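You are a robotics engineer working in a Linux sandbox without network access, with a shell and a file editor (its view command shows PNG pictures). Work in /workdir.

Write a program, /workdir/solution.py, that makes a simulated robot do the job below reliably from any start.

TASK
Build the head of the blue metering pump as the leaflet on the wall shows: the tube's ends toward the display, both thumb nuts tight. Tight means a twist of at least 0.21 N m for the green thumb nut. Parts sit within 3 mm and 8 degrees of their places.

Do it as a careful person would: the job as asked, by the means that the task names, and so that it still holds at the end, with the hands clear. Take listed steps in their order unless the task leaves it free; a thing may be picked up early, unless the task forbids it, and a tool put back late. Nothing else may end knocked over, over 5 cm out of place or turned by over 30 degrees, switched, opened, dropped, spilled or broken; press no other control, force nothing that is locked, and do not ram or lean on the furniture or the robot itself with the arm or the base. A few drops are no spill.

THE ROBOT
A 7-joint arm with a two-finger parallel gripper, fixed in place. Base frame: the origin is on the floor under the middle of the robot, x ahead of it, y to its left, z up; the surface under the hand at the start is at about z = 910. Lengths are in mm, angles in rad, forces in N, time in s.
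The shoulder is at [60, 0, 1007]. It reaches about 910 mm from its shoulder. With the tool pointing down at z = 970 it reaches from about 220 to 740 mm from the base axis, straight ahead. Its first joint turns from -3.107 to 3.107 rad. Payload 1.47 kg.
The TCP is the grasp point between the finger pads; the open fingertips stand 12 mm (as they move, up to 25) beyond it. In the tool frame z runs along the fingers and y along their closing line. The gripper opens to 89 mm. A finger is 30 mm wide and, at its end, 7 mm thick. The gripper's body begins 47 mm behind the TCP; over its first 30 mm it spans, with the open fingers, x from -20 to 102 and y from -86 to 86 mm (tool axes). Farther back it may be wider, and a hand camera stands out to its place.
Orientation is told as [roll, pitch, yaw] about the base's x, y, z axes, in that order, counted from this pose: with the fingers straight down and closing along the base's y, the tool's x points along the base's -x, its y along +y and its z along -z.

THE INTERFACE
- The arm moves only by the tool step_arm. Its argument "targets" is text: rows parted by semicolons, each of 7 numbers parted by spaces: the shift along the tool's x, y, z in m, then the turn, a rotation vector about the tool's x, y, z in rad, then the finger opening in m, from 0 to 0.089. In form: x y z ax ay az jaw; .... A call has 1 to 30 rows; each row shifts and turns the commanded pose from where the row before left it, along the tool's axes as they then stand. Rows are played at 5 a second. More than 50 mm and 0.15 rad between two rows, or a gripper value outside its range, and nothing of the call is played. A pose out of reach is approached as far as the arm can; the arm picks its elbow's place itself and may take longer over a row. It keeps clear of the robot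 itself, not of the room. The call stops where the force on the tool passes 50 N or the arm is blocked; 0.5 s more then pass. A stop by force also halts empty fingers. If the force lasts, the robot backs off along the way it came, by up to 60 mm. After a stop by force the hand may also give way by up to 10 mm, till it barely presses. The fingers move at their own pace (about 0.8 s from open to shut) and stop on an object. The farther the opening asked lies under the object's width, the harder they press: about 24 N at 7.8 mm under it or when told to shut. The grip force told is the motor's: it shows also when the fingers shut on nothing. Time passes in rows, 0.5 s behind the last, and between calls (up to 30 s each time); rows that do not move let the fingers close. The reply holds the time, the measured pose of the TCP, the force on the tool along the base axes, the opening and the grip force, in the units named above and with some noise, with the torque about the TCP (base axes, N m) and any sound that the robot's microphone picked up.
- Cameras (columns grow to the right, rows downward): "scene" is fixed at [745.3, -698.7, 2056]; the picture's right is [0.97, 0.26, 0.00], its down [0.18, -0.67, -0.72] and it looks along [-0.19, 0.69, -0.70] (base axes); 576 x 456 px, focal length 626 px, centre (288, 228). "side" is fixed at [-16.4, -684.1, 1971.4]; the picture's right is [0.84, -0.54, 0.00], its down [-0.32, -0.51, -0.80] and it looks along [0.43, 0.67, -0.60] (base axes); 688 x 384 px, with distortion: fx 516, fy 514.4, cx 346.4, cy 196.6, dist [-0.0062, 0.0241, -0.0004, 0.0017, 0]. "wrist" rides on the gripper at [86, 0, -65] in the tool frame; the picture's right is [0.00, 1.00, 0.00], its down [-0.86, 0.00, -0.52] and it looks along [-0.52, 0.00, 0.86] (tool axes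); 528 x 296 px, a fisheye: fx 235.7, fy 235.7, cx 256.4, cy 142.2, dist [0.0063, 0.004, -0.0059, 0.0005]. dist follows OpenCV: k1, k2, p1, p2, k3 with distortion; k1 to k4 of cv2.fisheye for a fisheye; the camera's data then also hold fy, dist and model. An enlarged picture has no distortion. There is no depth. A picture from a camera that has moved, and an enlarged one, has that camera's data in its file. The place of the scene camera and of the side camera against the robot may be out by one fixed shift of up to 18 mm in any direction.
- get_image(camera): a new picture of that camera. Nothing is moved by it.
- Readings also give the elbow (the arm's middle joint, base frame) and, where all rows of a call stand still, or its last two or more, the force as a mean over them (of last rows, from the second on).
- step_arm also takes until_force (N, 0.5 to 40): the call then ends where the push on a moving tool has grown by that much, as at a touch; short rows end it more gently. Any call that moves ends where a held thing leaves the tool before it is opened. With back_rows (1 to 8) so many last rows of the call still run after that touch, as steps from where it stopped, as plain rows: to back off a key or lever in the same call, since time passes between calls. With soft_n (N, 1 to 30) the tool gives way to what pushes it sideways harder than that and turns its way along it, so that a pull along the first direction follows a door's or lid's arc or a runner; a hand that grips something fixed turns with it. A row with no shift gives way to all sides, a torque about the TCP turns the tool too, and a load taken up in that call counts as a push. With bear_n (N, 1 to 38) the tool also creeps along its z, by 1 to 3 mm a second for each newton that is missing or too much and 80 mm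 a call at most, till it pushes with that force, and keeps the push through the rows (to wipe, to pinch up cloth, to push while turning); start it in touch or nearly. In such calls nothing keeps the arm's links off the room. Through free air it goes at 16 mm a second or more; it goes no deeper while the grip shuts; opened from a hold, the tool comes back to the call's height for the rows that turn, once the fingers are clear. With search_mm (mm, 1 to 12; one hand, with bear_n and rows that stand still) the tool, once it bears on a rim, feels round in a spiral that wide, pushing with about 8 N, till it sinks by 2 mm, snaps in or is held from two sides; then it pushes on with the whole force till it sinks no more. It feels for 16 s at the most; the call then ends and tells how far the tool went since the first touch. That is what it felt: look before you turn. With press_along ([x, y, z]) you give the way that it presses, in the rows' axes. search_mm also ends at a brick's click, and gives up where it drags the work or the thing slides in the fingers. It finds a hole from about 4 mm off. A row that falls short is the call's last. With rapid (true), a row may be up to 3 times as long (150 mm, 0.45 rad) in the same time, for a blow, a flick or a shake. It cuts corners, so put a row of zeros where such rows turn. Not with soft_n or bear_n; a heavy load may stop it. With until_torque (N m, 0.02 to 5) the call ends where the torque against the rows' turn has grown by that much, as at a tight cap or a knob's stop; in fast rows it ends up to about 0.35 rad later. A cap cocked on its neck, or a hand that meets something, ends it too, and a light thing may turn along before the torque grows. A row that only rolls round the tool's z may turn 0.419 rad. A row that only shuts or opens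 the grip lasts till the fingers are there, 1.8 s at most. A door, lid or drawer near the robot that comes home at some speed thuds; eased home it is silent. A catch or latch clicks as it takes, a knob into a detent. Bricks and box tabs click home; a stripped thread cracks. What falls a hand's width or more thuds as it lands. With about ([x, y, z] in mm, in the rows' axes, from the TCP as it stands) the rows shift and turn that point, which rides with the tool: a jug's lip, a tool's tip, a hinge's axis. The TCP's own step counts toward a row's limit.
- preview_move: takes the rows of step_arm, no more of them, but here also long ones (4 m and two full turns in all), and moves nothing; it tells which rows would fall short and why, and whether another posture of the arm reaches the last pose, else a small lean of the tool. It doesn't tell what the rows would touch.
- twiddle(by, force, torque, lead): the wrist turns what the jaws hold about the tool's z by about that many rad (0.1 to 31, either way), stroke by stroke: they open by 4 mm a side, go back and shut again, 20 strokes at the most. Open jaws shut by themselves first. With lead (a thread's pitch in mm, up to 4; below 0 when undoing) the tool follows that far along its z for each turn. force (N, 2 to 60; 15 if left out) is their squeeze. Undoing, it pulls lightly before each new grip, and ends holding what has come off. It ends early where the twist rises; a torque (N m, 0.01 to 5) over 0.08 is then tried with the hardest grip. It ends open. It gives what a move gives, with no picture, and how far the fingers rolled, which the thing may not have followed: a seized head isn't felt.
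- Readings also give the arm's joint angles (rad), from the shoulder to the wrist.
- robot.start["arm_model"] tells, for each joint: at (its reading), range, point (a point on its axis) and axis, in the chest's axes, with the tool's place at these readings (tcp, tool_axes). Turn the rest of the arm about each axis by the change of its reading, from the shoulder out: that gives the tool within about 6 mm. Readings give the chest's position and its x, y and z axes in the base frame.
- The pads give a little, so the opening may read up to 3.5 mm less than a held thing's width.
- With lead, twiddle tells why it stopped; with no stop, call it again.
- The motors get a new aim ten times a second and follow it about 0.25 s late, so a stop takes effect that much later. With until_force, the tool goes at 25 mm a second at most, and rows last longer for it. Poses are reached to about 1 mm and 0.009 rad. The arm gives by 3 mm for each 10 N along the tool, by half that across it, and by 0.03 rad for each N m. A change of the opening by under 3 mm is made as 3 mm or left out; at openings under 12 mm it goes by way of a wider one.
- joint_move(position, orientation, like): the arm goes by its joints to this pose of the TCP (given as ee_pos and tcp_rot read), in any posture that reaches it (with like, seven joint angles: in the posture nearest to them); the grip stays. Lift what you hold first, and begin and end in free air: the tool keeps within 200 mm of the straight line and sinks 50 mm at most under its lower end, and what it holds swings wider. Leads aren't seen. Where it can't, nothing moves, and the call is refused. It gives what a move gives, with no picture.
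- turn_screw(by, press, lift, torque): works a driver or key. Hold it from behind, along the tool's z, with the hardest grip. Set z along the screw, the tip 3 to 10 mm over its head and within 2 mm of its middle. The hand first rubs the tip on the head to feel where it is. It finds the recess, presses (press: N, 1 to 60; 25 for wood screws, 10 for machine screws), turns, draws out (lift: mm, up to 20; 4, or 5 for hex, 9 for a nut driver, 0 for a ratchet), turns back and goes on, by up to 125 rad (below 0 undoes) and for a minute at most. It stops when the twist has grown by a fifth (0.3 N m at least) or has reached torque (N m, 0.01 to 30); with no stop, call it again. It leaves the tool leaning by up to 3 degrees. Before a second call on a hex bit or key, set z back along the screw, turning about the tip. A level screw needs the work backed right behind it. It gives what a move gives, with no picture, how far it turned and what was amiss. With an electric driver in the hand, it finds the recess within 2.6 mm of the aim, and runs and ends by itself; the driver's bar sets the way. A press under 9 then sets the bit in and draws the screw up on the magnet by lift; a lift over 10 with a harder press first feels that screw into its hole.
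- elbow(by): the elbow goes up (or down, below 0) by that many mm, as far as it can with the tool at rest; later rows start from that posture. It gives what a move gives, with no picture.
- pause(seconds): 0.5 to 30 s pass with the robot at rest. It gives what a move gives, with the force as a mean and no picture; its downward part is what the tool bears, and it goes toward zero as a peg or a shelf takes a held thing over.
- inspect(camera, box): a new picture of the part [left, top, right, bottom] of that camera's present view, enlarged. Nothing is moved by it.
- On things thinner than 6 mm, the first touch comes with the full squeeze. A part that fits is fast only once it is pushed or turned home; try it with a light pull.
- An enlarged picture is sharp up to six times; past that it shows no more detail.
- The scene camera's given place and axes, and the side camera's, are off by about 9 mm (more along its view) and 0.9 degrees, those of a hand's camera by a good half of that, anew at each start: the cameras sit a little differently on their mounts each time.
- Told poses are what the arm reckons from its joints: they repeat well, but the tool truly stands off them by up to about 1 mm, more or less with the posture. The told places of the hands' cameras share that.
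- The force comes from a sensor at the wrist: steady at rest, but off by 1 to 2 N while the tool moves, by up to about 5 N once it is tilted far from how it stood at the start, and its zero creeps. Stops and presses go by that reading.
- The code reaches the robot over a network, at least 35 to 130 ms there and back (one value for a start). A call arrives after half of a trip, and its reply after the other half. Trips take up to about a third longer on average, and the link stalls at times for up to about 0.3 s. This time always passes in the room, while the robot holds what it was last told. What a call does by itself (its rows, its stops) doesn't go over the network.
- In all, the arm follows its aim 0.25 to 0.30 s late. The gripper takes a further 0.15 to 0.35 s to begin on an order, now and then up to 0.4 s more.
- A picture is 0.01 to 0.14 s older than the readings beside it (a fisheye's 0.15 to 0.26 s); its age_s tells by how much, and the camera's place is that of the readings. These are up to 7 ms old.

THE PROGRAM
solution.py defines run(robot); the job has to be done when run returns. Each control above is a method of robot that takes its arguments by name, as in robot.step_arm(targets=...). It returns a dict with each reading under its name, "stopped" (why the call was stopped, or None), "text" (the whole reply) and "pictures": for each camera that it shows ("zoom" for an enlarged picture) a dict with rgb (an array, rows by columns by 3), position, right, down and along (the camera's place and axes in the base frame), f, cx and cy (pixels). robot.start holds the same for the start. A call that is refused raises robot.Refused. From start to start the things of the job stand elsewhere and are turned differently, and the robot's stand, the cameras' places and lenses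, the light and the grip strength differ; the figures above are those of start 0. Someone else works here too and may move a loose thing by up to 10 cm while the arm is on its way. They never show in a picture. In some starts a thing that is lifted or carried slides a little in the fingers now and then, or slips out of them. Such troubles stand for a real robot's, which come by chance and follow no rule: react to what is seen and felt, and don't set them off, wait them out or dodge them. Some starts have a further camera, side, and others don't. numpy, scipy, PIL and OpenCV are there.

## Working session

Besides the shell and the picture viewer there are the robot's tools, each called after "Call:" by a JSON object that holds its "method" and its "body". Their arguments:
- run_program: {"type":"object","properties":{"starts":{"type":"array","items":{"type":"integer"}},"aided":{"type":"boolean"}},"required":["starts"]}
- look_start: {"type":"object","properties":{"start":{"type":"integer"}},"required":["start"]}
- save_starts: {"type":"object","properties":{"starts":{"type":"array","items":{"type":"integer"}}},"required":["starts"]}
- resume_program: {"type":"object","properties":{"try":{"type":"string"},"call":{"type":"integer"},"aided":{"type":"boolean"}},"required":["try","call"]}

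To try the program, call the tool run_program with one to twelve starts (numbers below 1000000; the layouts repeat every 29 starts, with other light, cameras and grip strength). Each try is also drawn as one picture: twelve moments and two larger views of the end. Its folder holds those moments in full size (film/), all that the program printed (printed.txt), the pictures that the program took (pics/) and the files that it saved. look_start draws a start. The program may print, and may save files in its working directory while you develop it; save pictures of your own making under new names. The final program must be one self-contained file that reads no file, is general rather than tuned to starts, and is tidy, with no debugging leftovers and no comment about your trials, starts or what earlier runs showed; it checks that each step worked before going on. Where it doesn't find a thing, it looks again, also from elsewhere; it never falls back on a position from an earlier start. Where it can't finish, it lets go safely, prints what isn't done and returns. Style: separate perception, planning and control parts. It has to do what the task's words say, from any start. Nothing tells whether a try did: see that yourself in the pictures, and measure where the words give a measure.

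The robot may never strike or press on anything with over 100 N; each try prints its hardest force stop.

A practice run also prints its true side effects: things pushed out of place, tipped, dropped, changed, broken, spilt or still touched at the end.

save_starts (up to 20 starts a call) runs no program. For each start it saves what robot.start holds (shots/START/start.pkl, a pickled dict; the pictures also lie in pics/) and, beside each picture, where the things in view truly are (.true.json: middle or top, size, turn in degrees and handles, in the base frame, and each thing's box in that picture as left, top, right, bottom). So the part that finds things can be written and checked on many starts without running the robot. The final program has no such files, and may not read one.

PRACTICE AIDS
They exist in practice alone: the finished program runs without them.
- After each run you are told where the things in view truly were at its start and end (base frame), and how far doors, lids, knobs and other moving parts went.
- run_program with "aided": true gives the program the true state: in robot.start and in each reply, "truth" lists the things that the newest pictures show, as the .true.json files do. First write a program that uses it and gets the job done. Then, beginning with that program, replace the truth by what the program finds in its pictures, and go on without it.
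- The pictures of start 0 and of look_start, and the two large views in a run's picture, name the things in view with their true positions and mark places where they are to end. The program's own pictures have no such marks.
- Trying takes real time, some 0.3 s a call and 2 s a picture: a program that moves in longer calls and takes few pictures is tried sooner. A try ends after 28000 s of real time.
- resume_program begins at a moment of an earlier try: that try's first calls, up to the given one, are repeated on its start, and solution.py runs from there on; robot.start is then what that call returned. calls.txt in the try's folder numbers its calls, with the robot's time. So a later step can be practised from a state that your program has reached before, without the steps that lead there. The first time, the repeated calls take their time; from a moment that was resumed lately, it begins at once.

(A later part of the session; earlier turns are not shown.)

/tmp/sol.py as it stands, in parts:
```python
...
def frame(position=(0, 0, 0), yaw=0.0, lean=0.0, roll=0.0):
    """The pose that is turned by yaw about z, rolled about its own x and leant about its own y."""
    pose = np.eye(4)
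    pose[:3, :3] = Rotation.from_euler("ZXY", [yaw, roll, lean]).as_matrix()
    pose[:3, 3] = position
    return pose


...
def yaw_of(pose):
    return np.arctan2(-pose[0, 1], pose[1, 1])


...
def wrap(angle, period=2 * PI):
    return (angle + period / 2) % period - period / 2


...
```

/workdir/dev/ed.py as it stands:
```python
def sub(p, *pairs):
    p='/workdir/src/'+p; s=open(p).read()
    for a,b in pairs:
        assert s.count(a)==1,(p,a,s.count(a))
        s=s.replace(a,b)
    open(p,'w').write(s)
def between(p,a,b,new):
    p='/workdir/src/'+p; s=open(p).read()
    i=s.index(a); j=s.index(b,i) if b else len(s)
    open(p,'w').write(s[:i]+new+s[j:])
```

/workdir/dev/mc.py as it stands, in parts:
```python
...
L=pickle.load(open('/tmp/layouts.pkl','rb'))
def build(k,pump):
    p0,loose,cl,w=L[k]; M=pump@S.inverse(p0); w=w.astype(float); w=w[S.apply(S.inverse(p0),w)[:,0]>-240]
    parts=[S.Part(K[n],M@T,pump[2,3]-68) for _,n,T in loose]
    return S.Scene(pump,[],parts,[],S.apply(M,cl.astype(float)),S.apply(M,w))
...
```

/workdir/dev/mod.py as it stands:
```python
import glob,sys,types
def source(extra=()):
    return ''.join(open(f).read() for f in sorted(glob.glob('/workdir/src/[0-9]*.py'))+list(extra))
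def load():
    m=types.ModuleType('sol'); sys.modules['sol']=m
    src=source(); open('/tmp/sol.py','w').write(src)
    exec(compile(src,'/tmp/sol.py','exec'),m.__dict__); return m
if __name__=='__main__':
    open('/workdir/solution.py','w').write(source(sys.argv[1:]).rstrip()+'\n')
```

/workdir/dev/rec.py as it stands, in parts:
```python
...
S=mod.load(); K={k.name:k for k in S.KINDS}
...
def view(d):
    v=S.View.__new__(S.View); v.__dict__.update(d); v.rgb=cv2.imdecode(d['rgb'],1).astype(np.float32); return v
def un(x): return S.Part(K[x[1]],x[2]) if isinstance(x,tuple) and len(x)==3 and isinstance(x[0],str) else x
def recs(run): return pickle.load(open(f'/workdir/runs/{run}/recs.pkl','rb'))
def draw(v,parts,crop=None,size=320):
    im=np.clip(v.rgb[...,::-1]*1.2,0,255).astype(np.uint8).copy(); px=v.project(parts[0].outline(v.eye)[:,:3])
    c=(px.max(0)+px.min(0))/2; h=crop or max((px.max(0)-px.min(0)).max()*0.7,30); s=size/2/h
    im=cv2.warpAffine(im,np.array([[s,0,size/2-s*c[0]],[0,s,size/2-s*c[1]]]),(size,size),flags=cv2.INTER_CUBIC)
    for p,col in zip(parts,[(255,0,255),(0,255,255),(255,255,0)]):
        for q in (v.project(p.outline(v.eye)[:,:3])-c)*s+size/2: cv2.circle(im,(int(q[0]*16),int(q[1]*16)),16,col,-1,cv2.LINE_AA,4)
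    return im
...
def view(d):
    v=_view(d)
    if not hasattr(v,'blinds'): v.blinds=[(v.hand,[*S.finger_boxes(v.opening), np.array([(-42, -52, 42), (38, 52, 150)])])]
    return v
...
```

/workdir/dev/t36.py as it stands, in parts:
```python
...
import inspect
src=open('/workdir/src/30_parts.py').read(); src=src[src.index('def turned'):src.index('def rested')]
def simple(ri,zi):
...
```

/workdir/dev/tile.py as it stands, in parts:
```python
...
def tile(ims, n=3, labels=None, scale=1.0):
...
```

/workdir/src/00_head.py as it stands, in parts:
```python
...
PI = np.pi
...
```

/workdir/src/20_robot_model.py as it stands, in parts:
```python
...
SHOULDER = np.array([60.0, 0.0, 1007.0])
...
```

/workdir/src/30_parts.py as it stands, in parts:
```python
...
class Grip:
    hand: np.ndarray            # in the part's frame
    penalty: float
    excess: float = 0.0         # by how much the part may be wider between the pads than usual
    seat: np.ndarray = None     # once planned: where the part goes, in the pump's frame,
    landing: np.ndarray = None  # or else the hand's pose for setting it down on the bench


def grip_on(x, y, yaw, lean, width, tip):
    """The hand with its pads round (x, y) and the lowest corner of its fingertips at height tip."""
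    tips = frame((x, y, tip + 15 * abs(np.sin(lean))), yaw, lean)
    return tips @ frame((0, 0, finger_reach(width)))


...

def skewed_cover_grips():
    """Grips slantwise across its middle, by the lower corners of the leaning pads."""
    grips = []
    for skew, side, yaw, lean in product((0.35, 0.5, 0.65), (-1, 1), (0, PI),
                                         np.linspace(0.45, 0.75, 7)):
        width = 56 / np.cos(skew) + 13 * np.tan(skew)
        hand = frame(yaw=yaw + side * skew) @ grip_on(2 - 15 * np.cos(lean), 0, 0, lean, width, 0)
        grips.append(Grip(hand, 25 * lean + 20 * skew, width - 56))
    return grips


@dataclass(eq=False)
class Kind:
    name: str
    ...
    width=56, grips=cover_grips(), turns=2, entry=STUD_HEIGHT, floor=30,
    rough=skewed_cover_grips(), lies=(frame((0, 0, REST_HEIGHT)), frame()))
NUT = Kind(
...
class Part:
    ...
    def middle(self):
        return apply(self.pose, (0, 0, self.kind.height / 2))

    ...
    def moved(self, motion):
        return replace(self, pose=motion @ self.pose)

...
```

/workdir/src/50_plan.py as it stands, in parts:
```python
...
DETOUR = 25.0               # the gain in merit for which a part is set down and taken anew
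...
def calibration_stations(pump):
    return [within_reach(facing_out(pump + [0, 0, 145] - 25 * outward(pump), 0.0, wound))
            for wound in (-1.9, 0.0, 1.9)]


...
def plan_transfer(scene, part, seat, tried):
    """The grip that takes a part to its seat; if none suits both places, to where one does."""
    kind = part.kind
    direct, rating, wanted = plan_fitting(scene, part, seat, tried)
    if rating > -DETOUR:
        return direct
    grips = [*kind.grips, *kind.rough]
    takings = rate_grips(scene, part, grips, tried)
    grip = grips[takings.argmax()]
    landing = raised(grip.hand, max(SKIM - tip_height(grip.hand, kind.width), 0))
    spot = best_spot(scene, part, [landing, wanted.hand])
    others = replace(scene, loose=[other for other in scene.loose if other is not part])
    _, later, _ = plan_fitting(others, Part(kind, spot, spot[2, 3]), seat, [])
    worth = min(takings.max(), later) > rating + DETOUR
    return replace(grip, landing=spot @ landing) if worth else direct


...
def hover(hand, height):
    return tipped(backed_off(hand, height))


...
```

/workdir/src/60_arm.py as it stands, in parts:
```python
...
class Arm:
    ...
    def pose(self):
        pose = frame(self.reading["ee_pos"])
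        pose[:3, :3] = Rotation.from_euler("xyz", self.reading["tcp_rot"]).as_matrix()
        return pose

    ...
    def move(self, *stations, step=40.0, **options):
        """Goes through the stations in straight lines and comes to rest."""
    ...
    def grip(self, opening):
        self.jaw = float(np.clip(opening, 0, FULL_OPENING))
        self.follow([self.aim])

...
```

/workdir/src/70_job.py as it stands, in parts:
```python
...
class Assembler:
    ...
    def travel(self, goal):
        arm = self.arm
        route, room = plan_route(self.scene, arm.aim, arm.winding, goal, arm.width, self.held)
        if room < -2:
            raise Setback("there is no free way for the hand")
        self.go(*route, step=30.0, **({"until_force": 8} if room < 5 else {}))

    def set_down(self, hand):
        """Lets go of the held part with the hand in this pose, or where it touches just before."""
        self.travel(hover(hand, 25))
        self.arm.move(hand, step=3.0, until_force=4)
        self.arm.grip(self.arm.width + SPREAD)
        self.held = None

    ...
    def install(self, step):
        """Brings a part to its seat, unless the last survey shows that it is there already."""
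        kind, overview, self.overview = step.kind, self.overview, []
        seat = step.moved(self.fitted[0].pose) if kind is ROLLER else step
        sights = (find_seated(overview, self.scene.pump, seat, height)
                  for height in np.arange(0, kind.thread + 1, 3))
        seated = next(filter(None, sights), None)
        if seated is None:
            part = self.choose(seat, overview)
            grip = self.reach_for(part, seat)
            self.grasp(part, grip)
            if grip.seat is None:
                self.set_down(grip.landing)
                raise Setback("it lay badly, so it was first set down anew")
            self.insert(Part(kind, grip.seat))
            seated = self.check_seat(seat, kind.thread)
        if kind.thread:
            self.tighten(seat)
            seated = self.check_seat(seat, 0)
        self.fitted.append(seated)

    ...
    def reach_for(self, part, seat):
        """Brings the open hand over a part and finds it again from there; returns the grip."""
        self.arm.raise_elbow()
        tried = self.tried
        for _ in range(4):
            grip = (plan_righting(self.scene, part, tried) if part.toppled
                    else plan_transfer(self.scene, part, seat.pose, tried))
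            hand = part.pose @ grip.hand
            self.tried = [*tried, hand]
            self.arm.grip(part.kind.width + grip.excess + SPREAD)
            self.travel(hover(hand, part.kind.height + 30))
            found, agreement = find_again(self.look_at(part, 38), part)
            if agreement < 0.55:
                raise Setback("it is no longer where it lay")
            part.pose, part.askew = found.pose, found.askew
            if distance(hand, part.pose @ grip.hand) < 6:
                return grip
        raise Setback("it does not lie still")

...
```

```bash
cd /workdir/dev; cat tile.py; cat > t30.py <<'EOF'
from rec import *
ims=[]
for run,n in (('054_start1',81),('054_start5',100),('054_start5',83),('054_start2',135)):
    for r in recs(run):
        if r[0]==n and r[1]=='find_in_hand':
            v=view(r[2]); held=un(r[3][0]); out=un(r[4][0])
            ims.append(draw(v,[held.moved(v.hand),out.moved(v.hand)],size=400))
cv2.imwrite('/tmp/a.png',np.vstack([np.hstack(ims[:2]),np.hstack(ims[2:])]))
EOF
python3 t30.py; ls ../runs/054_start17/pics | grep "^15[0-2]"; cat ../src/40_view.py
```

```text
import sys, cv2, numpy as np, os
def tile(ims, n=3, labels=None, scale=1.0):
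    ims=[cv2.resize(i,None,fx=scale,fy=scale,interpolation=cv2.INTER_AREA) if scale!=1 else i.copy() for i in ims]
    ims=[cv2.cvtColor(i,cv2.COLOR_GRAY2BGR) if i.ndim==2 else i for i in ims]
    W=max(i.shape[1] for i in ims); rows=[]
    for r in range(0,len(ims),n):
        H=max(i.shape[0] for i in ims[r:r+n]); M=np.zeros((H,n*W,3),np.uint8)
        for k,i in enumerate(ims[r:r+n]):
            if labels is not None: cv2.putText(i,str(labels[r+k]),(3,14),0,0.45,(0,255,255),1)
            M[:i.shape[0],k*W:k*W+i.shape[1]]=i
        rows.append(M)
    return np.vstack(rows)
if __name__=='__main__':
    n=int(sys.argv[1]); sc=float(sys.argv[2]); fs=sys.argv[3:]
    cv2.imwrite('/workdir/dev/m.png', tile([cv2.imread(f) for f in fs], n, [os.path.basename(f)[:-4] for f in fs], sc))
150_zoom.json
150_zoom.png
# ==================================================================================================
# Perception: pictures and outlines
# ==================================================================================================

class View:
    """A picture with its camera. The mount corrects the pose that the robot tells for it."""

    def __init__(self, picture, mount=np.eye(4), hand=None, opening=FULL_OPENING):
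        self.rgb = np.asarray(picture["rgb"], np.float32)
        self.told = frame(picture["position"])
        axes = np.column_stack([picture["right"], picture["down"], picture["along"]])
        self.told[:3, :3] = Rotation.from_matrix(axes).as_matrix()
        self.focal = picture["f"]
        self.centre = np.array([picture["cx"], picture["cy"]]) - 0.5
        self.fisheye = picture["dist"] if picture.get("model") == "fisheye" else None
        self.mount, self.hand = mount, hand
        # (pose, boxes) of what may hide things from the camera
        self.blinds = [] if hand is None else [(hand, [*finger_boxes(opening), PALM])]

    def behind(self, parts=(), pump=None):
        """The same view, knowing that these parts and the pump's housing may hide things."""
        view = copy(self)
        view.blinds = self.blinds + [(part.pose, part.kind.boxes) for part in parts]
        if pump is not None:
            view.blinds.append((pump, HOUSING_BOX))
        return view

    @property
    def pose(self):
        return self.told @ self.mount

    @property
    def eye(self):
        return self.pose[:3, 3]

    @property
    def in_hand(self):
        return inverse(self.hand) @ self.told

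    def pixels(self, local):
        """Pixels of points that are given in the camera's own axes."""
        if self.fisheye is None:
            return self.centre + self.focal * local[:, :2] / np.maximum(local[:, 2:], 1e-3)
        across = np.maximum(np.hypot(local[:, 0], local[:, 1]), 1e-9)
        angle = np.minimum(np.arctan2(across, local[:, 2]), 1.5)
        radius = angle * np.polyval([*self.fisheye[::-1], 1.0], angle ** 2)
        return self.centre + self.focal * local[:, :2] * (radius / across)[:, None]

    def project(self, points):
        return self.pixels(apply(inverse(self.pose), points))

    def onto_level(self, points, height):
        """Where the lines of sight through the points meet a level plane."""
        sight = points - self.eye
        return self.eye + sight * (height - self.eye[2]) / sight[:, 2:]

    def sees(self, points):
        """Which points lie in the picture and are not hidden."""
        pixels = self.project(points)
        seen = ((pixels > 1) & (pixels < np.array(self.rgb.shape[1::-1]) - 2)).all(axis=1)
        for pose, boxes in self.blinds:
            local = inverse(pose)
            seen[seen] = ~screened(apply(local, self.eye), apply(local, points[seen]), boxes)
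        return seen

    def sample(self, pixels, image=None):
        pixels = pixels.astype(np.float32)
        return cv2.remap(self.rgb if image is None else image, pixels[..., 0], pixels[..., 1],
                         cv2.INTER_LINEAR, borderMode=cv2.BORDER_REPLICATE)

    def from_above(self, grid):
        """The picture laid onto a level grid, and which of the grid's cells it really shows."""
        points = grid.points.reshape(-1, 3)
        shrink = grid.pitch * self.focal / np.linalg.norm(grid.middle - self.eye)
        image = cv2.GaussianBlur(self.rgb, (0, 0), max(0.4 * shrink, 0.1))
        shape = (grid.size, grid.size)
        image = self.sample(self.project(points).reshape(*shape, 2), image)
        return image, self.sees(points).reshape(shape) & (image.max(axis=2) > 6)


class Grid:
    """A level square of cells; rows run along the base's y and columns along its x."""

    def __init__(self, middle, half, pitch):
        self.middle, self.half, self.pitch = np.asarray(middle, float), half, pitch
        self.size = 2 * int(half / pitch) + 1
        self.corner = self.middle - self.size // 2 * pitch * np.array([1, 1, 0])
        rows, columns = np.indices((self.size, self.size))
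        self.points = self.corner + pitch * np.dstack([columns, rows, 0 * rows])

    def place(self, row, column):
        return self.corner + self.pitch * np.array([column, row, 0.0])

    def cells(self, points):
        """(column, row) of the cells under the points."""
        return np.rint((points - self.corner)[:, :2] / self.pitch).astype(np.int32)
```

View /tmp/a.png

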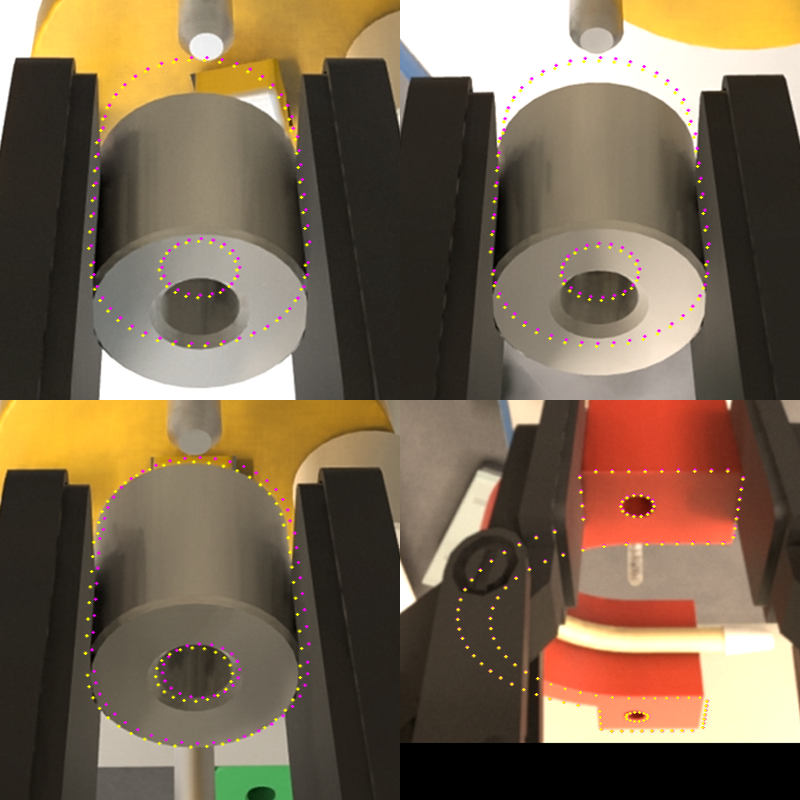

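View /workdir/runs/054_start17/pics/150_zoom.png

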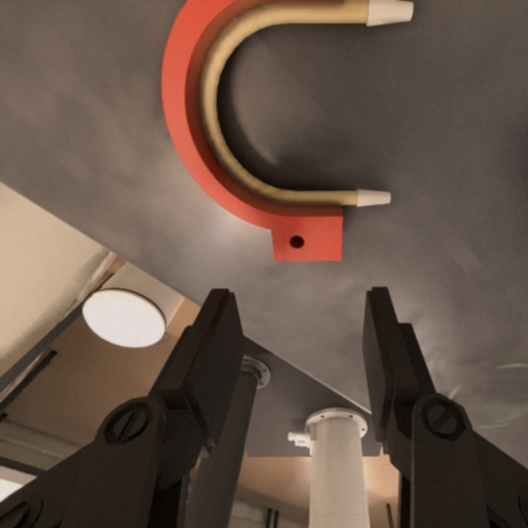

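```bash
cd /workdir/runs; grep -h -B1 "fit: plate" 04[5-9]*/log.txt 05*/log.txt | grep -A1 "insert cover" | grep -o "n=[0-9]* agree=.*" | sort -t= -k2 -n | head -20 | tr '\n' ';'; echo; grep -h "fit: plate" 04[5-9]*/log.txt 05*/log.txt | sed 's/.*plate change=//' | awk '{print}' | grep -E " n=([0-9]|1[0-9]|2[0-9]) " | head -30; cat ../src/44_pump.py
```

```text
n=6 agree=0.00;n=24 agree=1.00;n=25 agree=1.00;n=25 agree=1.00;n=26 agree=1.00;n=26 agree=1.00;n=26 agree=1.00;n=26 agree=1.00;n=27 agree=0.81;n=28 agree=1.00;n=28 agree=1.00;n=28 agree=1.00;n=31 agree=1.00;n=32 agree=1.00;n=33 agree=1.00;n=34 agree=1.00;n=37 agree=1.00;n=39 agree=1.00;n=39 agree=1.00;n=40 agree=1.00;
[0.04 0.04 0.  ] -0.12 n=27 agree=0.81
[-0.22  0.    0.09] -0.06 n=28 agree=1.00
[-0.04  0.   -0.08] 0.20 n=28 agree=1.00
[ 0.83 -0.    0.02] -0.08 n=24 agree=1.00
[-0.18  0.58 -0.  ] 0.01 n=26 agree=1.00
[-0.02 -0.45  0.  ] 0.01 n=26 agree=1.00
[ 0.65 -0.32  0.01] 0.05 n=26 agree=1.00
[0. 0. 0.] 0.00 n=6 agree=0.00
[ 0.11 -0.09 -0.  ] -0.18 n=25 agree=1.00
[-0.12  0.16  0.04] 0.02 n=25 agree=1.00
[ 0.17  0.2  -0.03] 0.02 n=26 agree=1.00
[ 0.19  0.   -0.03] -0.06 n=28 agree=1.00
# ==================================================================================================
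# Perception: the pump
# ==================================================================================================

def blueness(rgb):
    return np.log((rgb[..., 2] + 8) / (rgb[..., 0] + 8))


def spot_pump(view, height):
    """Middles of the blue things within reach that are about as large as the pump."""
    grid = Grid((*SHOULDER[:2], height - 18), 800, 4.0)
    image, seen = view.from_above(grid)
    blue = seen & (blueness(image) > np.median(blueness(view.rgb)) + 0.35)
    blue = cv2.morphologyEx(blue.astype(np.uint8), cv2.MORPH_CLOSE, np.ones((11, 11)))
    spots = []
    for contour in cv2.findContours(blue, cv2.RETR_EXTERNAL, cv2.CHAIN_APPROX_SIMPLE)[0]:
        (column, row), sides, _ = cv2.minAreaRect(contour)
        spot = grid.place(row, column) + (0, 0, 18)
        if 100 < grid.pitch * max(sides) < 300 and 250 < np.linalg.norm(spot - SHOULDER) < 700:
            spots.append((np.prod(sides), spot))
    return [spot for _, spot in sorted(spots, key=lambda entry: -entry[0])]


def find_plate(view, around, radius, fitted):
    """The pose of the pump's top plate near a point, up to half a turn; None if it is not there."""
    trials = [frame(around, yaw) for yaw in np.arange(0, PI, 0.05)]
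    index, shift = match(view, [placed(PLATE, trial) for trial in trials], radius)
    guess = shift @ trials[index]
    clear = view.behind(part.moved(guess @ frame(yaw=yaw)) for part in fitted for yaw in (0, PI))
    pose, agreement = fit([clear], PLATE, guess, (5, 5, 10, 1e-3, 1e-3, 0.05), (5, 2, 1))
    shown = view.sees(apply(pose, PLATE[:, :3])).mean()
    return pose if agreement > 0.6 and shown > 0.5 else None


def calibrate(views, pump, fitted):
    """From many views of the plate: how the camera really sits on the hand, and the pump's pose."""
    plates = [(view, find_plate(view, pump[:3, 3], 25, fitted)) for view in views]
    edges = [Edges(view, PLATE, plate @ frame(yaw=0 if plate[:3, 0] @ pump[:3, 0] > 0 else PI), 1.0)
             for view, plate in plates if plate is not None]
    if len(edges) < 5:
        raise Setback("the pump's plate was seen too seldom")

    def errors(change):
        plate, mount = pump @ nudge(change[6:]), nudge(change[:6])
        return np.concatenate([each.errors(plate, mount) for each in edges])

    change, doubt = np.zeros(12), (4, 4, 4, 0.01, 0.01, 0.01, 9, 9, 9, 2e-4, 2e-4, 0.02)
    for spread in (8.0, 2.0, 0.7):
        change = adjust(errors, change, doubt, spread)
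    if np.median(np.abs(errors(change))) > 0.8:
        raise Setback("the views of the pump do not agree")
    return nudge(change[:6]), pump @ nudge(change[6:])


def face_the_display(views, pump):
    """The pump's pose with its display toward -x, judged by the long side that was seen best."""
    face = np.array([[(-HOUSING[0], y, z) for y in range(-65, 66, 2)] for z in range(-50, -2, 2)])
    sights = []
    for view, pose in product(views, (pump, pump @ frame(yaw=PI))):
        points = apply(pose, face.reshape(-1, 3))
        eye = apply(inverse(pose), view.eye) - face.mean(axis=(0, 1))
        if view.sees(points).mean() > 0.9:
            blue = blueness(view.sample(view.project(points).reshape(*face.shape[:2], 2)))
            panel = (blue[:12] < np.percentile(blue, 85) - 0.25).mean()
            sights.append((-eye[0] / np.linalg.norm(eye), panel, pose))
    slant, panel, pose = max(sights, key=lambda sight: sight[0], default=(0, 0, None))
    if slant < 0.1 or 0.15 < panel < 0.4:
        raise Setback("the pump's display was not made out")
    return pose if panel >= 0.4 else pose @ frame(yaw=PI)


def find_seated(views, pump, seat, height):
    """The part for this seat (pump's frame), if most views show it at that height over the seat."""
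    expected = seat.moved(raised(pump, height))
    sights = [refine([view], expected, level_doubt(seat, 0.7, 0.03), reaches=(1.5, 0.8))
              for view in views]
    turns = [yaw_of(inverse(expected.pose) @ part.pose) for part, agreement in sights
             if agreement > 0.5 and gap(part.pose, expected.pose) < 2.5]
    if 2 * len(turns) <= len(views):
        return None
    return Part(seat.kind, seat.pose @ frame(yaw=np.median(turns)))
```

```bash
cd /workdir/dev; python3 - <<'EOF'
import json,glob
seen={}
for f in glob.glob('/workdir/shots/*/pics/*.true.json'):
    for x in json.load(open(f))['things']:
        if 'size' in x: seen.setdefault(x['name'],x['size'])
print(seen)
EOF
cat > t31.py <<'EOF'
from rec import *
ims=[]
for run,ns in (('054_start28',(194,197)),('053_start28',(234,235,236,237))):
    for r in recs(run):
        if r[0] in ns and r[1] in('refine','identify'):
            v=view(r[2]); out=un(r[4][0]); print(run,r[0],r[1])
            ims.append(draw(v,[out],size=440))
cv2.imwrite('/tmp/a.png',tile(ims,2))
EOF
python3 t31.py; sed -n '195,201p' ../runs/054_start28/calls.txt | cut -c1-200; awk '$1>=195 && $1<=200' ../runs/054_start28/joints.txt | cut -c1-220;  awk '$1>=236 && $1<=241' ../runs/053_start28/joints.txt | cut -c1-220
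```

```text
{'yellow pump rotor': [54.0, 54.0, 28.0], 'pump roller': [19.0, 19.0, 18.0], 'red tube cassette': [128.0, 94.0, 30.0], 'clear pump cover': [128.0, 56.0, 6.0], 'green thumb nut': [28.0, 28.0, 16.0], 'dirty beaker': [54.0, 53.0, 71.0], 'metering pump': [150.0, 125.0, 122.0], 'medium measuring cylinder': [71.0, 62.0, 200.0], 'cover rest': [110.0, 50.0, 18.0]}
054_start28 194 identify
054_start28 197 refine
053_start28 234 identify
053_start28 237 refine
195 339.9 s step_arm
196 342.3 s step_arm
197 342.4 s inspect
198 344.6 s step_arm
199 346.6 s step_arm
200 348.8 s step_arm
201 351.2 s step_arm
195 step [314.4, 781.8, 982.3] [0.001, 0.649, -1.426] [1.087, 1.021, 0.264, 0.716, 0.129, 0.857, -0.609] [175.9, 251.0, 1117.0] 88.7 
196 step [314.5, 781.7, 949.7] [0.0, 0.649, -1.434] [1.075, 1.014, 0.271, 0.824, 0.136, 0.757, -0.625] [178.9, 249.2, 1119.0] 88.7 
198 step [315.0, 782.1, 956.5] [0.004, 0.656, -1.435] [1.073, 1.009, 0.272, 0.822, 0.138, 0.759, -0.625] [179.0, 248.0, 1120.9] 62.9 
199 step [319.7, 773.5, 997.4] [-0.003, 0.649, -1.503] [1.08, 0.934, 0.241, 0.831, 0.122, 0.806, -0.532] [174.1, 241.0, 1139.9] 45.6 stopped in row 3: the held thing left the tool; the commanded pose is now the measured 
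200 step [307.4, 737.0, 1210.2] [0.077, 0.807, -1.497] [1.077, 0.696, 0.244, 0.728, 0.105, 0.96, -0.435] [156.0, 206.1, 1199.1] 45.6 
236 step [314.2, 780.6, 949.1] [-0.003, 0.651, -1.435] [0.815, 1.182, 0.981, 0.808, -0.682, 0.834, -0.333] [222.0, 235.2, 1091.1] 88.3 
238 step [314.8, 780.9, 953.8] [-0.002, 0.656, -1.434] [0.815, 1.178, 0.983, 0.803, -0.679, 0.838, -0.333] [222.2, 235.0, 1091.9] 63.3 
239 step [147.6, 692.6, 962.3] [-0.002, 0.648, -0.651] [0.546, 1.082, 1.292, 1.321, -0.527, 0.998, -0.904] [261.0, 181.2, 1131.9] 59.3 
240 step [149.7, 692.5, 943.5] [-0.003, 0.648, -0.651] [0.543, 1.101, 1.272, 1.339, -0.534, 0.969, -0.916] [264.0, 182.0, 1126.1] 46.0 stopped in row 10: the held thing left the tool; the commanded pose is now the measur
241 step [149.7, 692.5, 943.4] [-0.003, 0.648, -0.651] [0.543, 1.101, 1.272, 1.34, -0.534, 0.969, -0.916] [264.0, 182.0, 1126.1] 58.0 
```

View /tmp/a.png

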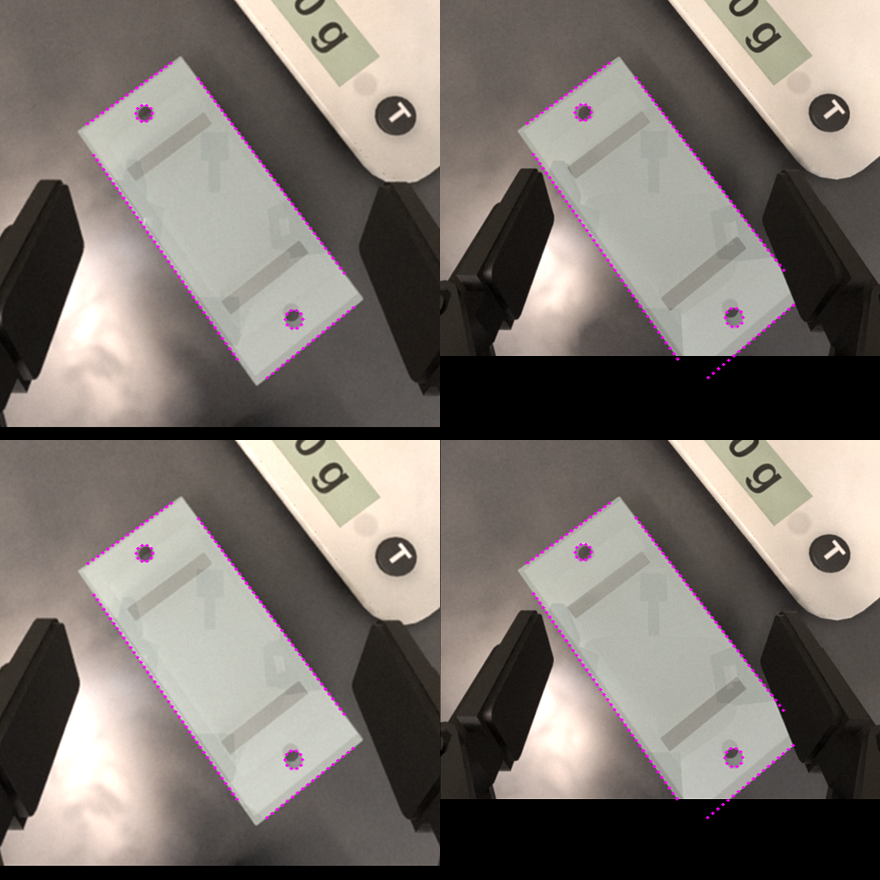

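```bash
cd /workdir/dev; cat mc.py; sed -n '/^class Scene/,/^def /p' ../src/46_bench.py
```

```text
"""python3 mc.py kinds layout:stand ...  offline planning of whole jobs"""
from rec import *
from scipy.spatial import cKDTree
L=pickle.load(open('/tmp/layouts.pkl','rb'))
def build(k,pump):
    p0,loose,cl,w=L[k]; M=pump@S.inverse(p0); w=w.astype(float); w=w[S.apply(S.inverse(p0),w)[:,0]>-240]
    parts=[S.Part(K[n],M@T,pump[2,3]-68) for _,n,T in loose]
    return S.Scene(pump,[],parts,[],S.apply(M,cl.astype(float)),S.apply(M,w))
def clearings(sc):
    g=np.array([(x,y,0) for x in range(-240,281,30) for y in range(-270,271,30) if np.hypot(x,y)<280]); q=S.apply(sc.pump,g)[:,:2]
    d=np.minimum(cKDTree(np.vstack([sc.things(),sc.walls])[:,:2]).query(q)[0],g[:,0]+265)
    sc.clearings=np.column_stack([q,d])[d>40]
def job(sc,only=None,verbose=False):
    aim=S.calibration_stations(sc.pump[:3,3])[-1]; out=[]
    for step in S.STEPS:
      kind=step.kind; seat=step.moved(sc.fitted[0].pose) if kind is S.ROLLER else step
      for rep in range(3):
        part=min([p for p in sc.loose if p.kind is kind],key=lambda p:S.gap(p.pose,sc.pump))
        if only and kind.name[:3] not in only:
            sc.loose.remove(part); sc.fitted.append(seat); aim=S.facing_out(sc.pump[:3,3]+(0,0,105)-20*S.outward(sc.pump[:3,3]),0); break
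        clearings(sc)
        m=S.plan_transfer(sc,part,seat.pose,[]); grip,goal=m.hand,m.seat; hand=part.pose@grip
        room=S.clearance(hand,S.hand_boxes(kind.width+12+m.excess),sc.obstacles(part.level,part))
        hover=S.hover(hand,kind.height+30)
        _,r1=S.plan_route(sc,aim,S.winding(aim),hover,kind.width+12+m.excess,None)
        sc.loose.remove(part); held=S.Part(kind,S.inverse(grip)); l,ro=S.slant_of(hand)
        head=f"{kind.name[:3]} r{np.linalg.norm(part.middle[:2]-S.SHOULDER[:2]):.0f} x{grip[0,3]:.0f} ex{m.excess:.0f} l{l:.2f} ro{ro:.2f} w{S.winding(hand):.1f} room{room:.0f} sl{S.slack(hand):.0f} to{r1:.0f}"
        if goal is None:
            route,r2=S.plan_route(sc,hand,S.winding(hand),S.hover(m.landing,25),kind.width,held)
            new=S.Part(kind,m.landing@S.inverse(grip),sc.bench); new.pose[2,3]=sc.bench
            out.append(f"STAGE {head} carry{r2:.0f} ->r{np.linalg.norm(new.middle[:2]-S.SHOULDER[:2]):.0f} free{S.clearance(new.pose,kind.boxes,sc.obstacles(sc.bench)):.0f}")
            sc.loose.append(new); aim=S.calibration_stations(sc.pump[:3,3])[-1]; continue
        seated=sc.pump@goal@grip
        top=S.raised(seated,kind.entry-goal[2,3]+14)
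        route,r2=S.plan_route(sc,hand,S.winding(hand),top,kind.width,held)
        r3=S.clearance(seated,S.hand_boxes(kind.width+8),sc.obstacles(sc.pump[2,3]+kind.floor))
        aim=S.climb(seated,seated[2,3]-goal[2,3]+72)[-1]; sc.fitted.append(S.Part(kind,goal))
        bad=room<1 or r1<1 or r2<1 or r3<0 or S.slack(hand)<-1 or S.slack(top)<-2
        if bad or verbose or abs(ro)>0.01 or rep: out.append(f"{'BAD ' if bad else ''}{head} carry{r2:.0f} seat{r3:.0f} top{S.slack(top):.0f}")
        break
    return out
if __name__=='__main__':
    only=sys.argv[1].split(',') if sys.argv[1]!='all' else None
    for a in sys.argv[2:]:
        k,s=map(int,a.split(':')); t=time.time()
        stand=L[s][0] if s<29 else S.frame((665*.7071-270*.7071,665*.7071+270*.7071,978),np.pi/4)
        print(a,' | '.join(job(build(k,stand),only,k==s and only)),f'{time.time()-t:.0f}s',flush=True)
class Scene:
    pump: np.ndarray
    fitted: list            # parts at their seats, in the pump's frame
    loose: list
    clearings: np.ndarray
    clutter: np.ndarray
    walls: np.ndarray

    @property
    def bench(self):
        return self.pump[2, 3] - PLATE_HEIGHT

    def things(self, but=None):
        """Points that fill everything on the bench, but for one loose part."""
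        parts = [*self.loose, *[part.moved(self.pump) for part in self.fitted]]
        return np.vstack([apply(self.pump, PUMP_SOLID), self.clutter,
                          *[part.solid for part in parts if part is not but]])

    def obstacles(self, level, but=None):
        """The things and walls that stand up over a level."""
        points = np.vstack([self.things(but), self.walls])
        return points[points[:, 2] > level + 1]


def map_bench(views, pump, fitted):
```

```bash
cd /workdir/dev; cat > /tmp/p4.py <<'EOF'
from ed import *
between('30_parts.py', "def skewed_cover_grips():", "@dataclass(eq=False)\nclass Kind:", '''def leaning_cover_grips():
    """Grips by the pads' lower corners. A slantwise one cannot carry it, but turns it squarer."""
    grips = []
    for skew, yaw, lean in product((0, -0.5, 0.5, -0.65, 0.65), (0, PI), np.arange(0.45, 0.76, 0.05)):
        width = 56 / np.cos(skew) + 16 * np.tan(abs(skew))
        hand = frame(yaw=yaw + skew) @ grip_on(2 - 15 * np.cos(lean), 0, 0, lean, width, -4)
        grips.append(Grip(hand, 25 * lean + 5 + 30 * abs(skew), width - 56))
    return grips


''')
sub('30_parts.py', ("rough=skewed_cover_grips()", "rough=leaning_cover_grips()"),
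 ("    for skew, yaw, lean in product((0, -0.5, 0.5, -0.65, 0.65), (0, PI), np.arange(0.45, 0.76, 0.05)):\n",
  "    for skew, yaw, lean in product((0, -0.5, 0.5, -0.65, 0.65), (0, PI), np.arange(9, 16) / 20):\n"),
 ("# or else the hand's pose for setting it down on the bench", "# or the hand's pose for setting it down elsewhere on the bench"))
sub('50_plan.py', ("""    worth = min(takings.max(), later) > rating + DETOUR
    return replace(grip, landing=spot @ landing) if worth else direct
""", """    if min(takings.max(), later) < rating + DETOUR:
        return direct
    return grip if grip.excess else replace(grip, landing=spot @ landing)
"""))
sub('70_job.py', ('''        """Lets go of the held part with the hand in this pose, or where it touches just before."""
        self.travel(hover(hand, 25))
        self.arm.move(hand, step=3.0, until_force=4)
''', '''        """Lets go of the held part: with the hand in this pose, if one is given, or on touching."""
        if hand is not None:
            self.travel(hover(hand, 25))
            self.arm.move(hand, step=3.0, until_force=4)
'''), ("        for _ in range(4):\n            left = arm.aim", "        for _ in range(7):\n            left = arm.aim"),
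 ("it lay badly, so it was first set down anew", "it lay badly, so it was first laid anew"))
s=open('mc.py').read()
s=s.replace("for rep in range(3):","for rep in range(5):").replace("        if goal is None:\n","""        if goal is None and m.landing is None:
            sk=S.wrap(S.yaw_of(grip),np.pi); new=S.Part(kind,part.pose@S.frame(yaw=sk-np.sign(sk)*0.32),part.level)
            out.append(f"TURN {head}"); sc.loose.append(new); aim=S.calibration_stations(sc.pump[:3,3])[-1]; continue
        if goal is None:
""")
open('mc.py','w').write(s)
EOF
PYTHONPATH=. python3 /tmp/p4.py; (python3 mc.py cov 28:28 24:24 $(for k in $(seq 0 13); do echo $k:99; done) > /tmp/m1.txt 2>&1 &  python3 mc.py cov $(for k in $(seq 14 28); do echo $k:99; done) > /tmp/m2.txt 2>&1; wait); cat /tmp/m1.txt /tmp/m2.txt | cut -c1-420
```

```text
28:28 TURN cov r821 x-1 ex27 l0.65 ro0.00 w0.5 room0 sl9 to15 | cov r821 x34 ex0 l0.45 ro0.20 w0.8 room2 sl8 to15 carry15 seat15 top76 15s
24:24 cov r792 x10 ex0 l0.45 ro0.20 w0.7 room15 sl24 to15 carry14 seat15 top94 2s
0:99 TURN cov r842 x-1 ex27 l0.75 ro0.00 w0.4 room-19 sl9 to15 | BAD cov r842 x-24 ex0 l0.60 ro0.20 w0.7 room-23 sl6 to15 carry14 seat15 top68 19s
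1:99 BAD cov r889 x60 ex0 l0.60 ro0.20 w0.6 room-5 sl-6 to15 carry14 seat15 top75 9s
2:99 BAD cov r874 x48 ex0 l0.60 ro0.20 w0.5 room-9 sl7 to15 carry14 seat15 top73 9s
3:99 TURN cov r858 x-1 ex27 l0.75 ro-0.00 w0.2 room-4 sl2 to15 | BAD cov r858 x-24 ex0 l0.60 ro0.20 w0.5 room-1 sl2 to15 carry14 seat15 top68 17s
4:99 TURN cov r884 x1 ex27 l0.75 ro-0.00 w0.5 room9 sl-40 to15 | TURN cov r884 x1 ex27 l0.75 ro-0.00 w0.2 room13 sl-23 to15 | BAD cov r884 x60 ex0 l0.60 ro0.20 w0.5 room-11 sl7 to15 carry14 seat15 top75 30s
5:99 TURN cov r867 x-1 ex27 l0.75 ro-0.00 w0.2 room0 sl-8 to15 | BAD cov r867 x-36 ex0 l0.60 ro0.20 w0.6 room-8 sl2 to15 carry14 seat15 top70 19s
6:99 TURN cov r852 x-1 ex27 l0.75 ro-0.00 w0.4 room-14 sl0 to15 | BAD cov r852 x-36 ex0 l0.60 ro0.20 w0.7 room-22 sl5 to15 carry14 seat15 top70 20s
7:99 TURN cov r858 x1 ex27 l0.75 ro0.00 w0.6 room-8 sl-18 to15 | TURN cov r858 x1 ex27 l0.75 ro0.00 w0.2 room-7 sl1 to15 | BAD cov r858 x36 ex0 l0.60 ro0.20 w0.6 room-12 sl11 to15 carry14 seat15 top70 27s
8:99 BAD cov r876 x-60 ex0 l0.60 ro0.20 w0.7 room-17 sl3 to15 carry14 seat15 top75 10s
9:99 TURN cov r884 x-1 ex27 l0.75 ro-0.00 w0.2 room15 sl-24 to15 | cov r884 x-60 ex0 l0.60 ro0.20 w0.6 room3 sl5 to15 carry14 seat15 top75 19s
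10:99 TURN cov r859 x1 ex27 l0.75 ro-0.00 w0.3 room7 sl-1 to15 | cov r859 x36 ex0 l0.60 ro0.20 w0.6 room6 sl6 to15 carry14 seat15 top70 11s
11:99 TURN cov r891 x-1 ex27 l0.75 ro-0.00 w0.2 room15 sl-32 to15 | BAD cov r891 x-60 ex0 l0.60 ro0.20 w0.6 room-2 sl-3 to15 carry14 seat15 top75 19s
12:99 TURN cov r877 x1 ex27 l0.75 ro-0.00 w0.5 room7 sl-29 to15 | BAD cov r877 x60 ex0 l0.60 ro0.20 w0.8 room-10 sl-11 to15 carry14 seat15 top75 18s
13:99 TURN cov r887 x1 ex27 l0.75 ro-0.00 w0.4 room15 sl-37 to15 | BAD cov r887 x60 ex0 l0.60 ro0.20 w0.8 room-3 sl-18 to15 carry14 seat15 top75 21s
14:99 TURN cov r872 x1 ex27 l0.75 ro-0.00 w0.5 room12 sl-28 to15 | TURN cov r872 x1 ex27 l0.75 ro-0.00 w0.2 room8 sl-11 to15 | cov r872 x36 ex0 l0.60 ro0.20 w0.5 room5 sl-0 to15 carry14 seat15 top70 24s
15:99 TURN cov r844 x1 ex27 l0.75 ro-0.00 w0.5 room-15 sl2 to15 | BAD cov r844 x60 ex0 l0.60 ro0.20 w0.8 room-18 sl19 to15 carry14 seat15 top75 16s
16:99 BAD cov r889 x60 ex0 l0.60 ro0.20 w0.9 room-2 sl-29 to15 carry14 seat15 top75 8s
17:99 cov r866 x48 ex0 l0.60 ro0.20 w0.6 room15 sl12 to15 carry14 seat15 top73 2s
18:99 TURN cov r859 x1 ex27 l0.75 ro0.00 w0.1 room-5 sl3 to15 | BAD cov r859 x24 ex0 l0.60 ro0.20 w0.5 room-0 sl4 to15 carry14 seat15 top68 14s
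19:99 BAD cov r882 x-60 ex0 l0.60 ro0.20 w0.7 room-5 sl-3 to15 carry14 seat15 top75 9s
20:99 TURN cov r897 x1 ex27 l0.75 ro-0.00 w0.5 room13 sl-54 to15 | TURN cov r897 x1 ex27 l0.75 ro-0.00 w0.2 room15 sl-36 to15 | BAD cov r897 x60 ex0 l0.60 ro0.20 w0.5 room-4 sl-6 to15 carry14 seat15 top75 26s
21:99 TURN cov r841 x0 ex27 l0.70 ro0.00 w0.4 room-3 sl2 to15 | BAD cov r841 x24 ex0 l0.60 ro0.20 w0.7 room-10 sl7 to15 carry14 seat15 top68 18s
22:99 cov r894 x-60 ex0 l0.60 ro0.20 w0.4 room7 sl3 to15 carry14 seat15 top75 9s
23:99 TURN cov r883 x1 ex27 l0.75 ro-0.00 w0.8 room11 sl-66 to15 | TURN cov r883 x1 ex27 l0.75 ro-0.00 w0.4 room15 sl-35 to15 | BAD cov r883 x60 ex0 l0.60 ro0.20 w0.8 room-9 sl-16 to15 carry14 seat15 top75 22s
24:99 BAD cov r832 x12 ex0 l0.60 ro0.20 w0.8 room-1 sl5 to15 carry14 seat12 top65 9s
25:99 TURN cov r882 x1 ex27 l0.75 ro0.00 w0.6 room7 sl-45 to15 | TURN cov r882 x1 ex27 l0.75 ro0.00 w0.3 room12 sl-23 to15 | BAD cov r882 x60 ex0 l0.60 ro0.20 w0.6 room-9 sl4 to15 carry14 seat15 top75 27s
26:99 TURN cov r872 x1 ex27 l0.75 ro0.00 w0.3 room-6 sl-13 to15 | BAD cov r872 x48 ex0 l0.60 ro0.20 w0.6 room-16 sl4 to15 carry15 seat15 top73 18s
27:99 TURN cov r881 x1 ex27 l0.75 ro0.00 w0.6 room1 sl-49 to15 | TURN cov r881 x1 ex27 l0.75 ro0.00 w0.3 room4 sl-25 to15 | BAD cov r881 x60 ex0 l0.60 ro0.20 w0.7 room-15 sl0 to15 carry15 seat15 top75 24s
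28:99 TURN cov r871 x1 ex27 l0.75 ro0.00 w0.4 room-7 sl-17 to15 | BAD cov r871 x60 ex0 l0.60 ro0.20 w0.7 room-17 sl5 to15 carry14 seat15 top75 16s
```

```bash
cd /workdir/dev; cat > t32.py <<'EOF'
from mc import *
own=sorted(round(np.linalg.norm([T for _,n,T in L[k][1] if n=='cover'][0][:2,3]-S.SHOULDER[:2])) for k in range(29)); print(own,file=sys.stderr)
out=[]
for s in (24,28,18,15,2,17):
    for k in range(29):
        sc=build(k,L[s][0]); c=[p for p in sc.loose if p.kind is S.COVER][0]
        r=np.linalg.norm(c.middle[:2]-S.SHOULDER[:2])
        if 785<r<828 and k!=s: out.append(f'{k}:{s}')
print(' '.join(out))
EOF
L=($(python3 t32.py)); echo ${#L[@]}; n=${#L[@]}; h=$((n/2)); (timeout 550 python3 mc.py cov ${L[@]:0:$h} > /tmp/m1.txt 2>&1 &  timeout 550 python3 mc.py cov ${L[@]:$h} > /tmp/m2.txt 2>&1; wait); cat /tmp/m1.txt /tmp/m2.txt | sed 's/to15 //g; s/carry1[45] seat15 top[0-9]*//g' | cut -c1-250
```

```text
36
0:24 BAD cov r798 x-22 ex0 l0.45 ro0.20 w1.0 room-11 sl5  10s
3:24 cov r818 x-34 ex0 l0.45 ro0.20 w0.8 room7 sl9  2s
5:24 BAD cov r826 x-24 ex0 l0.60 ro0.20 w0.9 room-2 sl11  11s
6:24 BAD cov r808 x-24 ex0 l0.60 ro0.20 w1.0 room-13 sl10  11s
7:24 TURN cov r817 x-1 ex27 l0.65 ro0.00 w0.5 room-1 sl8 | BAD cov r817 x34 ex0 l0.45 ro0.20 w0.9 room0 sl7  19s
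10:24 cov r820 x12 ex0 l0.60 ro0.20 w0.9 room14 sl5 carry14 seat12 top109 2s
15:24 BAD cov r800 x58 ex0 l0.45 ro0.20 w1.2 room-12 sl8 carry13 seat15 top107 9s
17:24  2s
18:24 cov r819 x22 ex0 l0.45 ro0.20 w0.8 room7 sl5  2s
21:24 BAD cov r801 x22 ex0 l0.45 ro0.20 w1.0 room-0 sl3  10s
0:28 BAD cov r799 x-60 ex0 l0.60 ro0.20 w1.2 room-15 sl5  10s
2:28 cov r822 x22 ex0 l0.45 ro0.20 w0.6 room12 sl8  2s
3:28 cov r805 x-22 ex0 l0.45 ro0.20 w1.0 room7 sl5  2s
5:28 BAD cov r816 x-24 ex0 l0.60 ro0.20 w1.0 room-2 sl7  10s
6:28 TURN cov r809 x-1 ex17 l0.65 ro0.00 w0.6 room-8 sl8 | BAD cov r809 x-12 ex0 l0.60 ro0.20 w1.0 room-13 sl9 carry14 seat12 top82 20s
7:28 TURN cov r806 x-1 ex27 l0.65 ro0.00 w0.7 room-1 sl8 | BAD cov r806 x34 ex0 l0.45 ro0.20 w1.0 room0 sl6  19s
8:28 cov r823 x-12 ex0 l0.60 ro0.20 w0.8 room8 sl13 carry14 seat12 top82 2s
9:28 cov r827 x-36 ex0 l0.60 ro0.20 w1.0 room8 sl2  11s
10:28 cov r802 x34 ex0 l0.45 ro0.20 w1.1 room15 sl6  2s
12:28 TURN cov r823 x0 ex27 l0.70 ro-0.00 w0.6 room12 sl8 | cov r823 x46 ex0 l0.45 ro0.20 w0.9 room7 sl5  11s
14:28 TURN cov r816 x0 ex27 l0.70 ro-0.00 w0.6 room15 sl10 | cov r816 x12 ex0 l0.60 ro0.20 w0.9 room12 sl5 carry14 seat12 top82 10s
15:28 TURN cov r803 x1 ex17 l0.65 ro-0.00 w0.7 room-9 sl4 | BAD cov r803 x12 ex0 l0.60 ro0.20 w1.1 room-13 sl5 carry14 seat12 top82 17s
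17:28  2s
18:28 cov r806 x22 ex0 l0.45 ro0.20 w0.9 room7 sl8  2s
19:28 cov r827 x-24 ex0 l0.60 ro0.20 w0.8 room15 sl18  2s
21:28 BAD cov r788 x12 ex0 l0.60 ro0.20 w1.2 room-3 sl8 carry14 seat12 top82 10s
26:28 TURN cov r822 x0 ex27 l0.70 ro0.00 w0.4 room-2 sl22 | cov r822 x22 ex0 l0.45 ro0.20 w0.7 room5 sl5  11s
1:18  2s
4:18 TURN cov r788 x2 ex17 l0.70 ro-0.00 w0.9 room15 sl11 | cov r788 x24 ex0 l0.60 ro0.20 w1.2 room11 sl5  12s
11:18 cov r790 x-24 ex0 l0.60 ro0.20 w1.1 room15 sl18  2s
20:18 TURN cov r798 x1 ex27 l0.75 ro-0.00 w0.7 room13 sl24 | cov r798 x24 ex0 l0.60 ro0.20 w1.1 room14 sl15  11s
22:18  2s
25:18 TURN cov r786 x0 ex27 l0.70 ro-0.00 w0.8 room10 sl20 | cov r786 x22 ex0 l0.45 ro0.20 w1.1 room12 sl7  11s
27:18 TURN cov r788 x0 ex27 l0.70 ro-0.00 w0.8 room3 sl12 | cov r788 x12 ex0 l0.60 ro0.20 w1.2 room12 sl4 carry14 seat12 top82 10s
20:2 cov r786 x24 ex0 l0.60 ro0.20 w1.2 room15 sl12  2s
20:17 cov r786 x24 ex0 l0.60 ro0.20 w1.2 room15 sl12  2s[570, 580, 601, 611, 625, 632, 637, 638, 650, 655, 658, 659, 666, 689, 694, 698, 698, 700, 702, 707, 707, 740, 743, 744, 757, 762, 763, 792, 821]
```

```bash
cd /workdir/dev; rm -rf /tmp/src_v7; cp -r ../src /tmp/src_v7; python3 mod.py /workdir/dev/log.py; awk 'length>100{print FILENAME": "FNR}' ../src/*.py
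```

```text
(no output)
```

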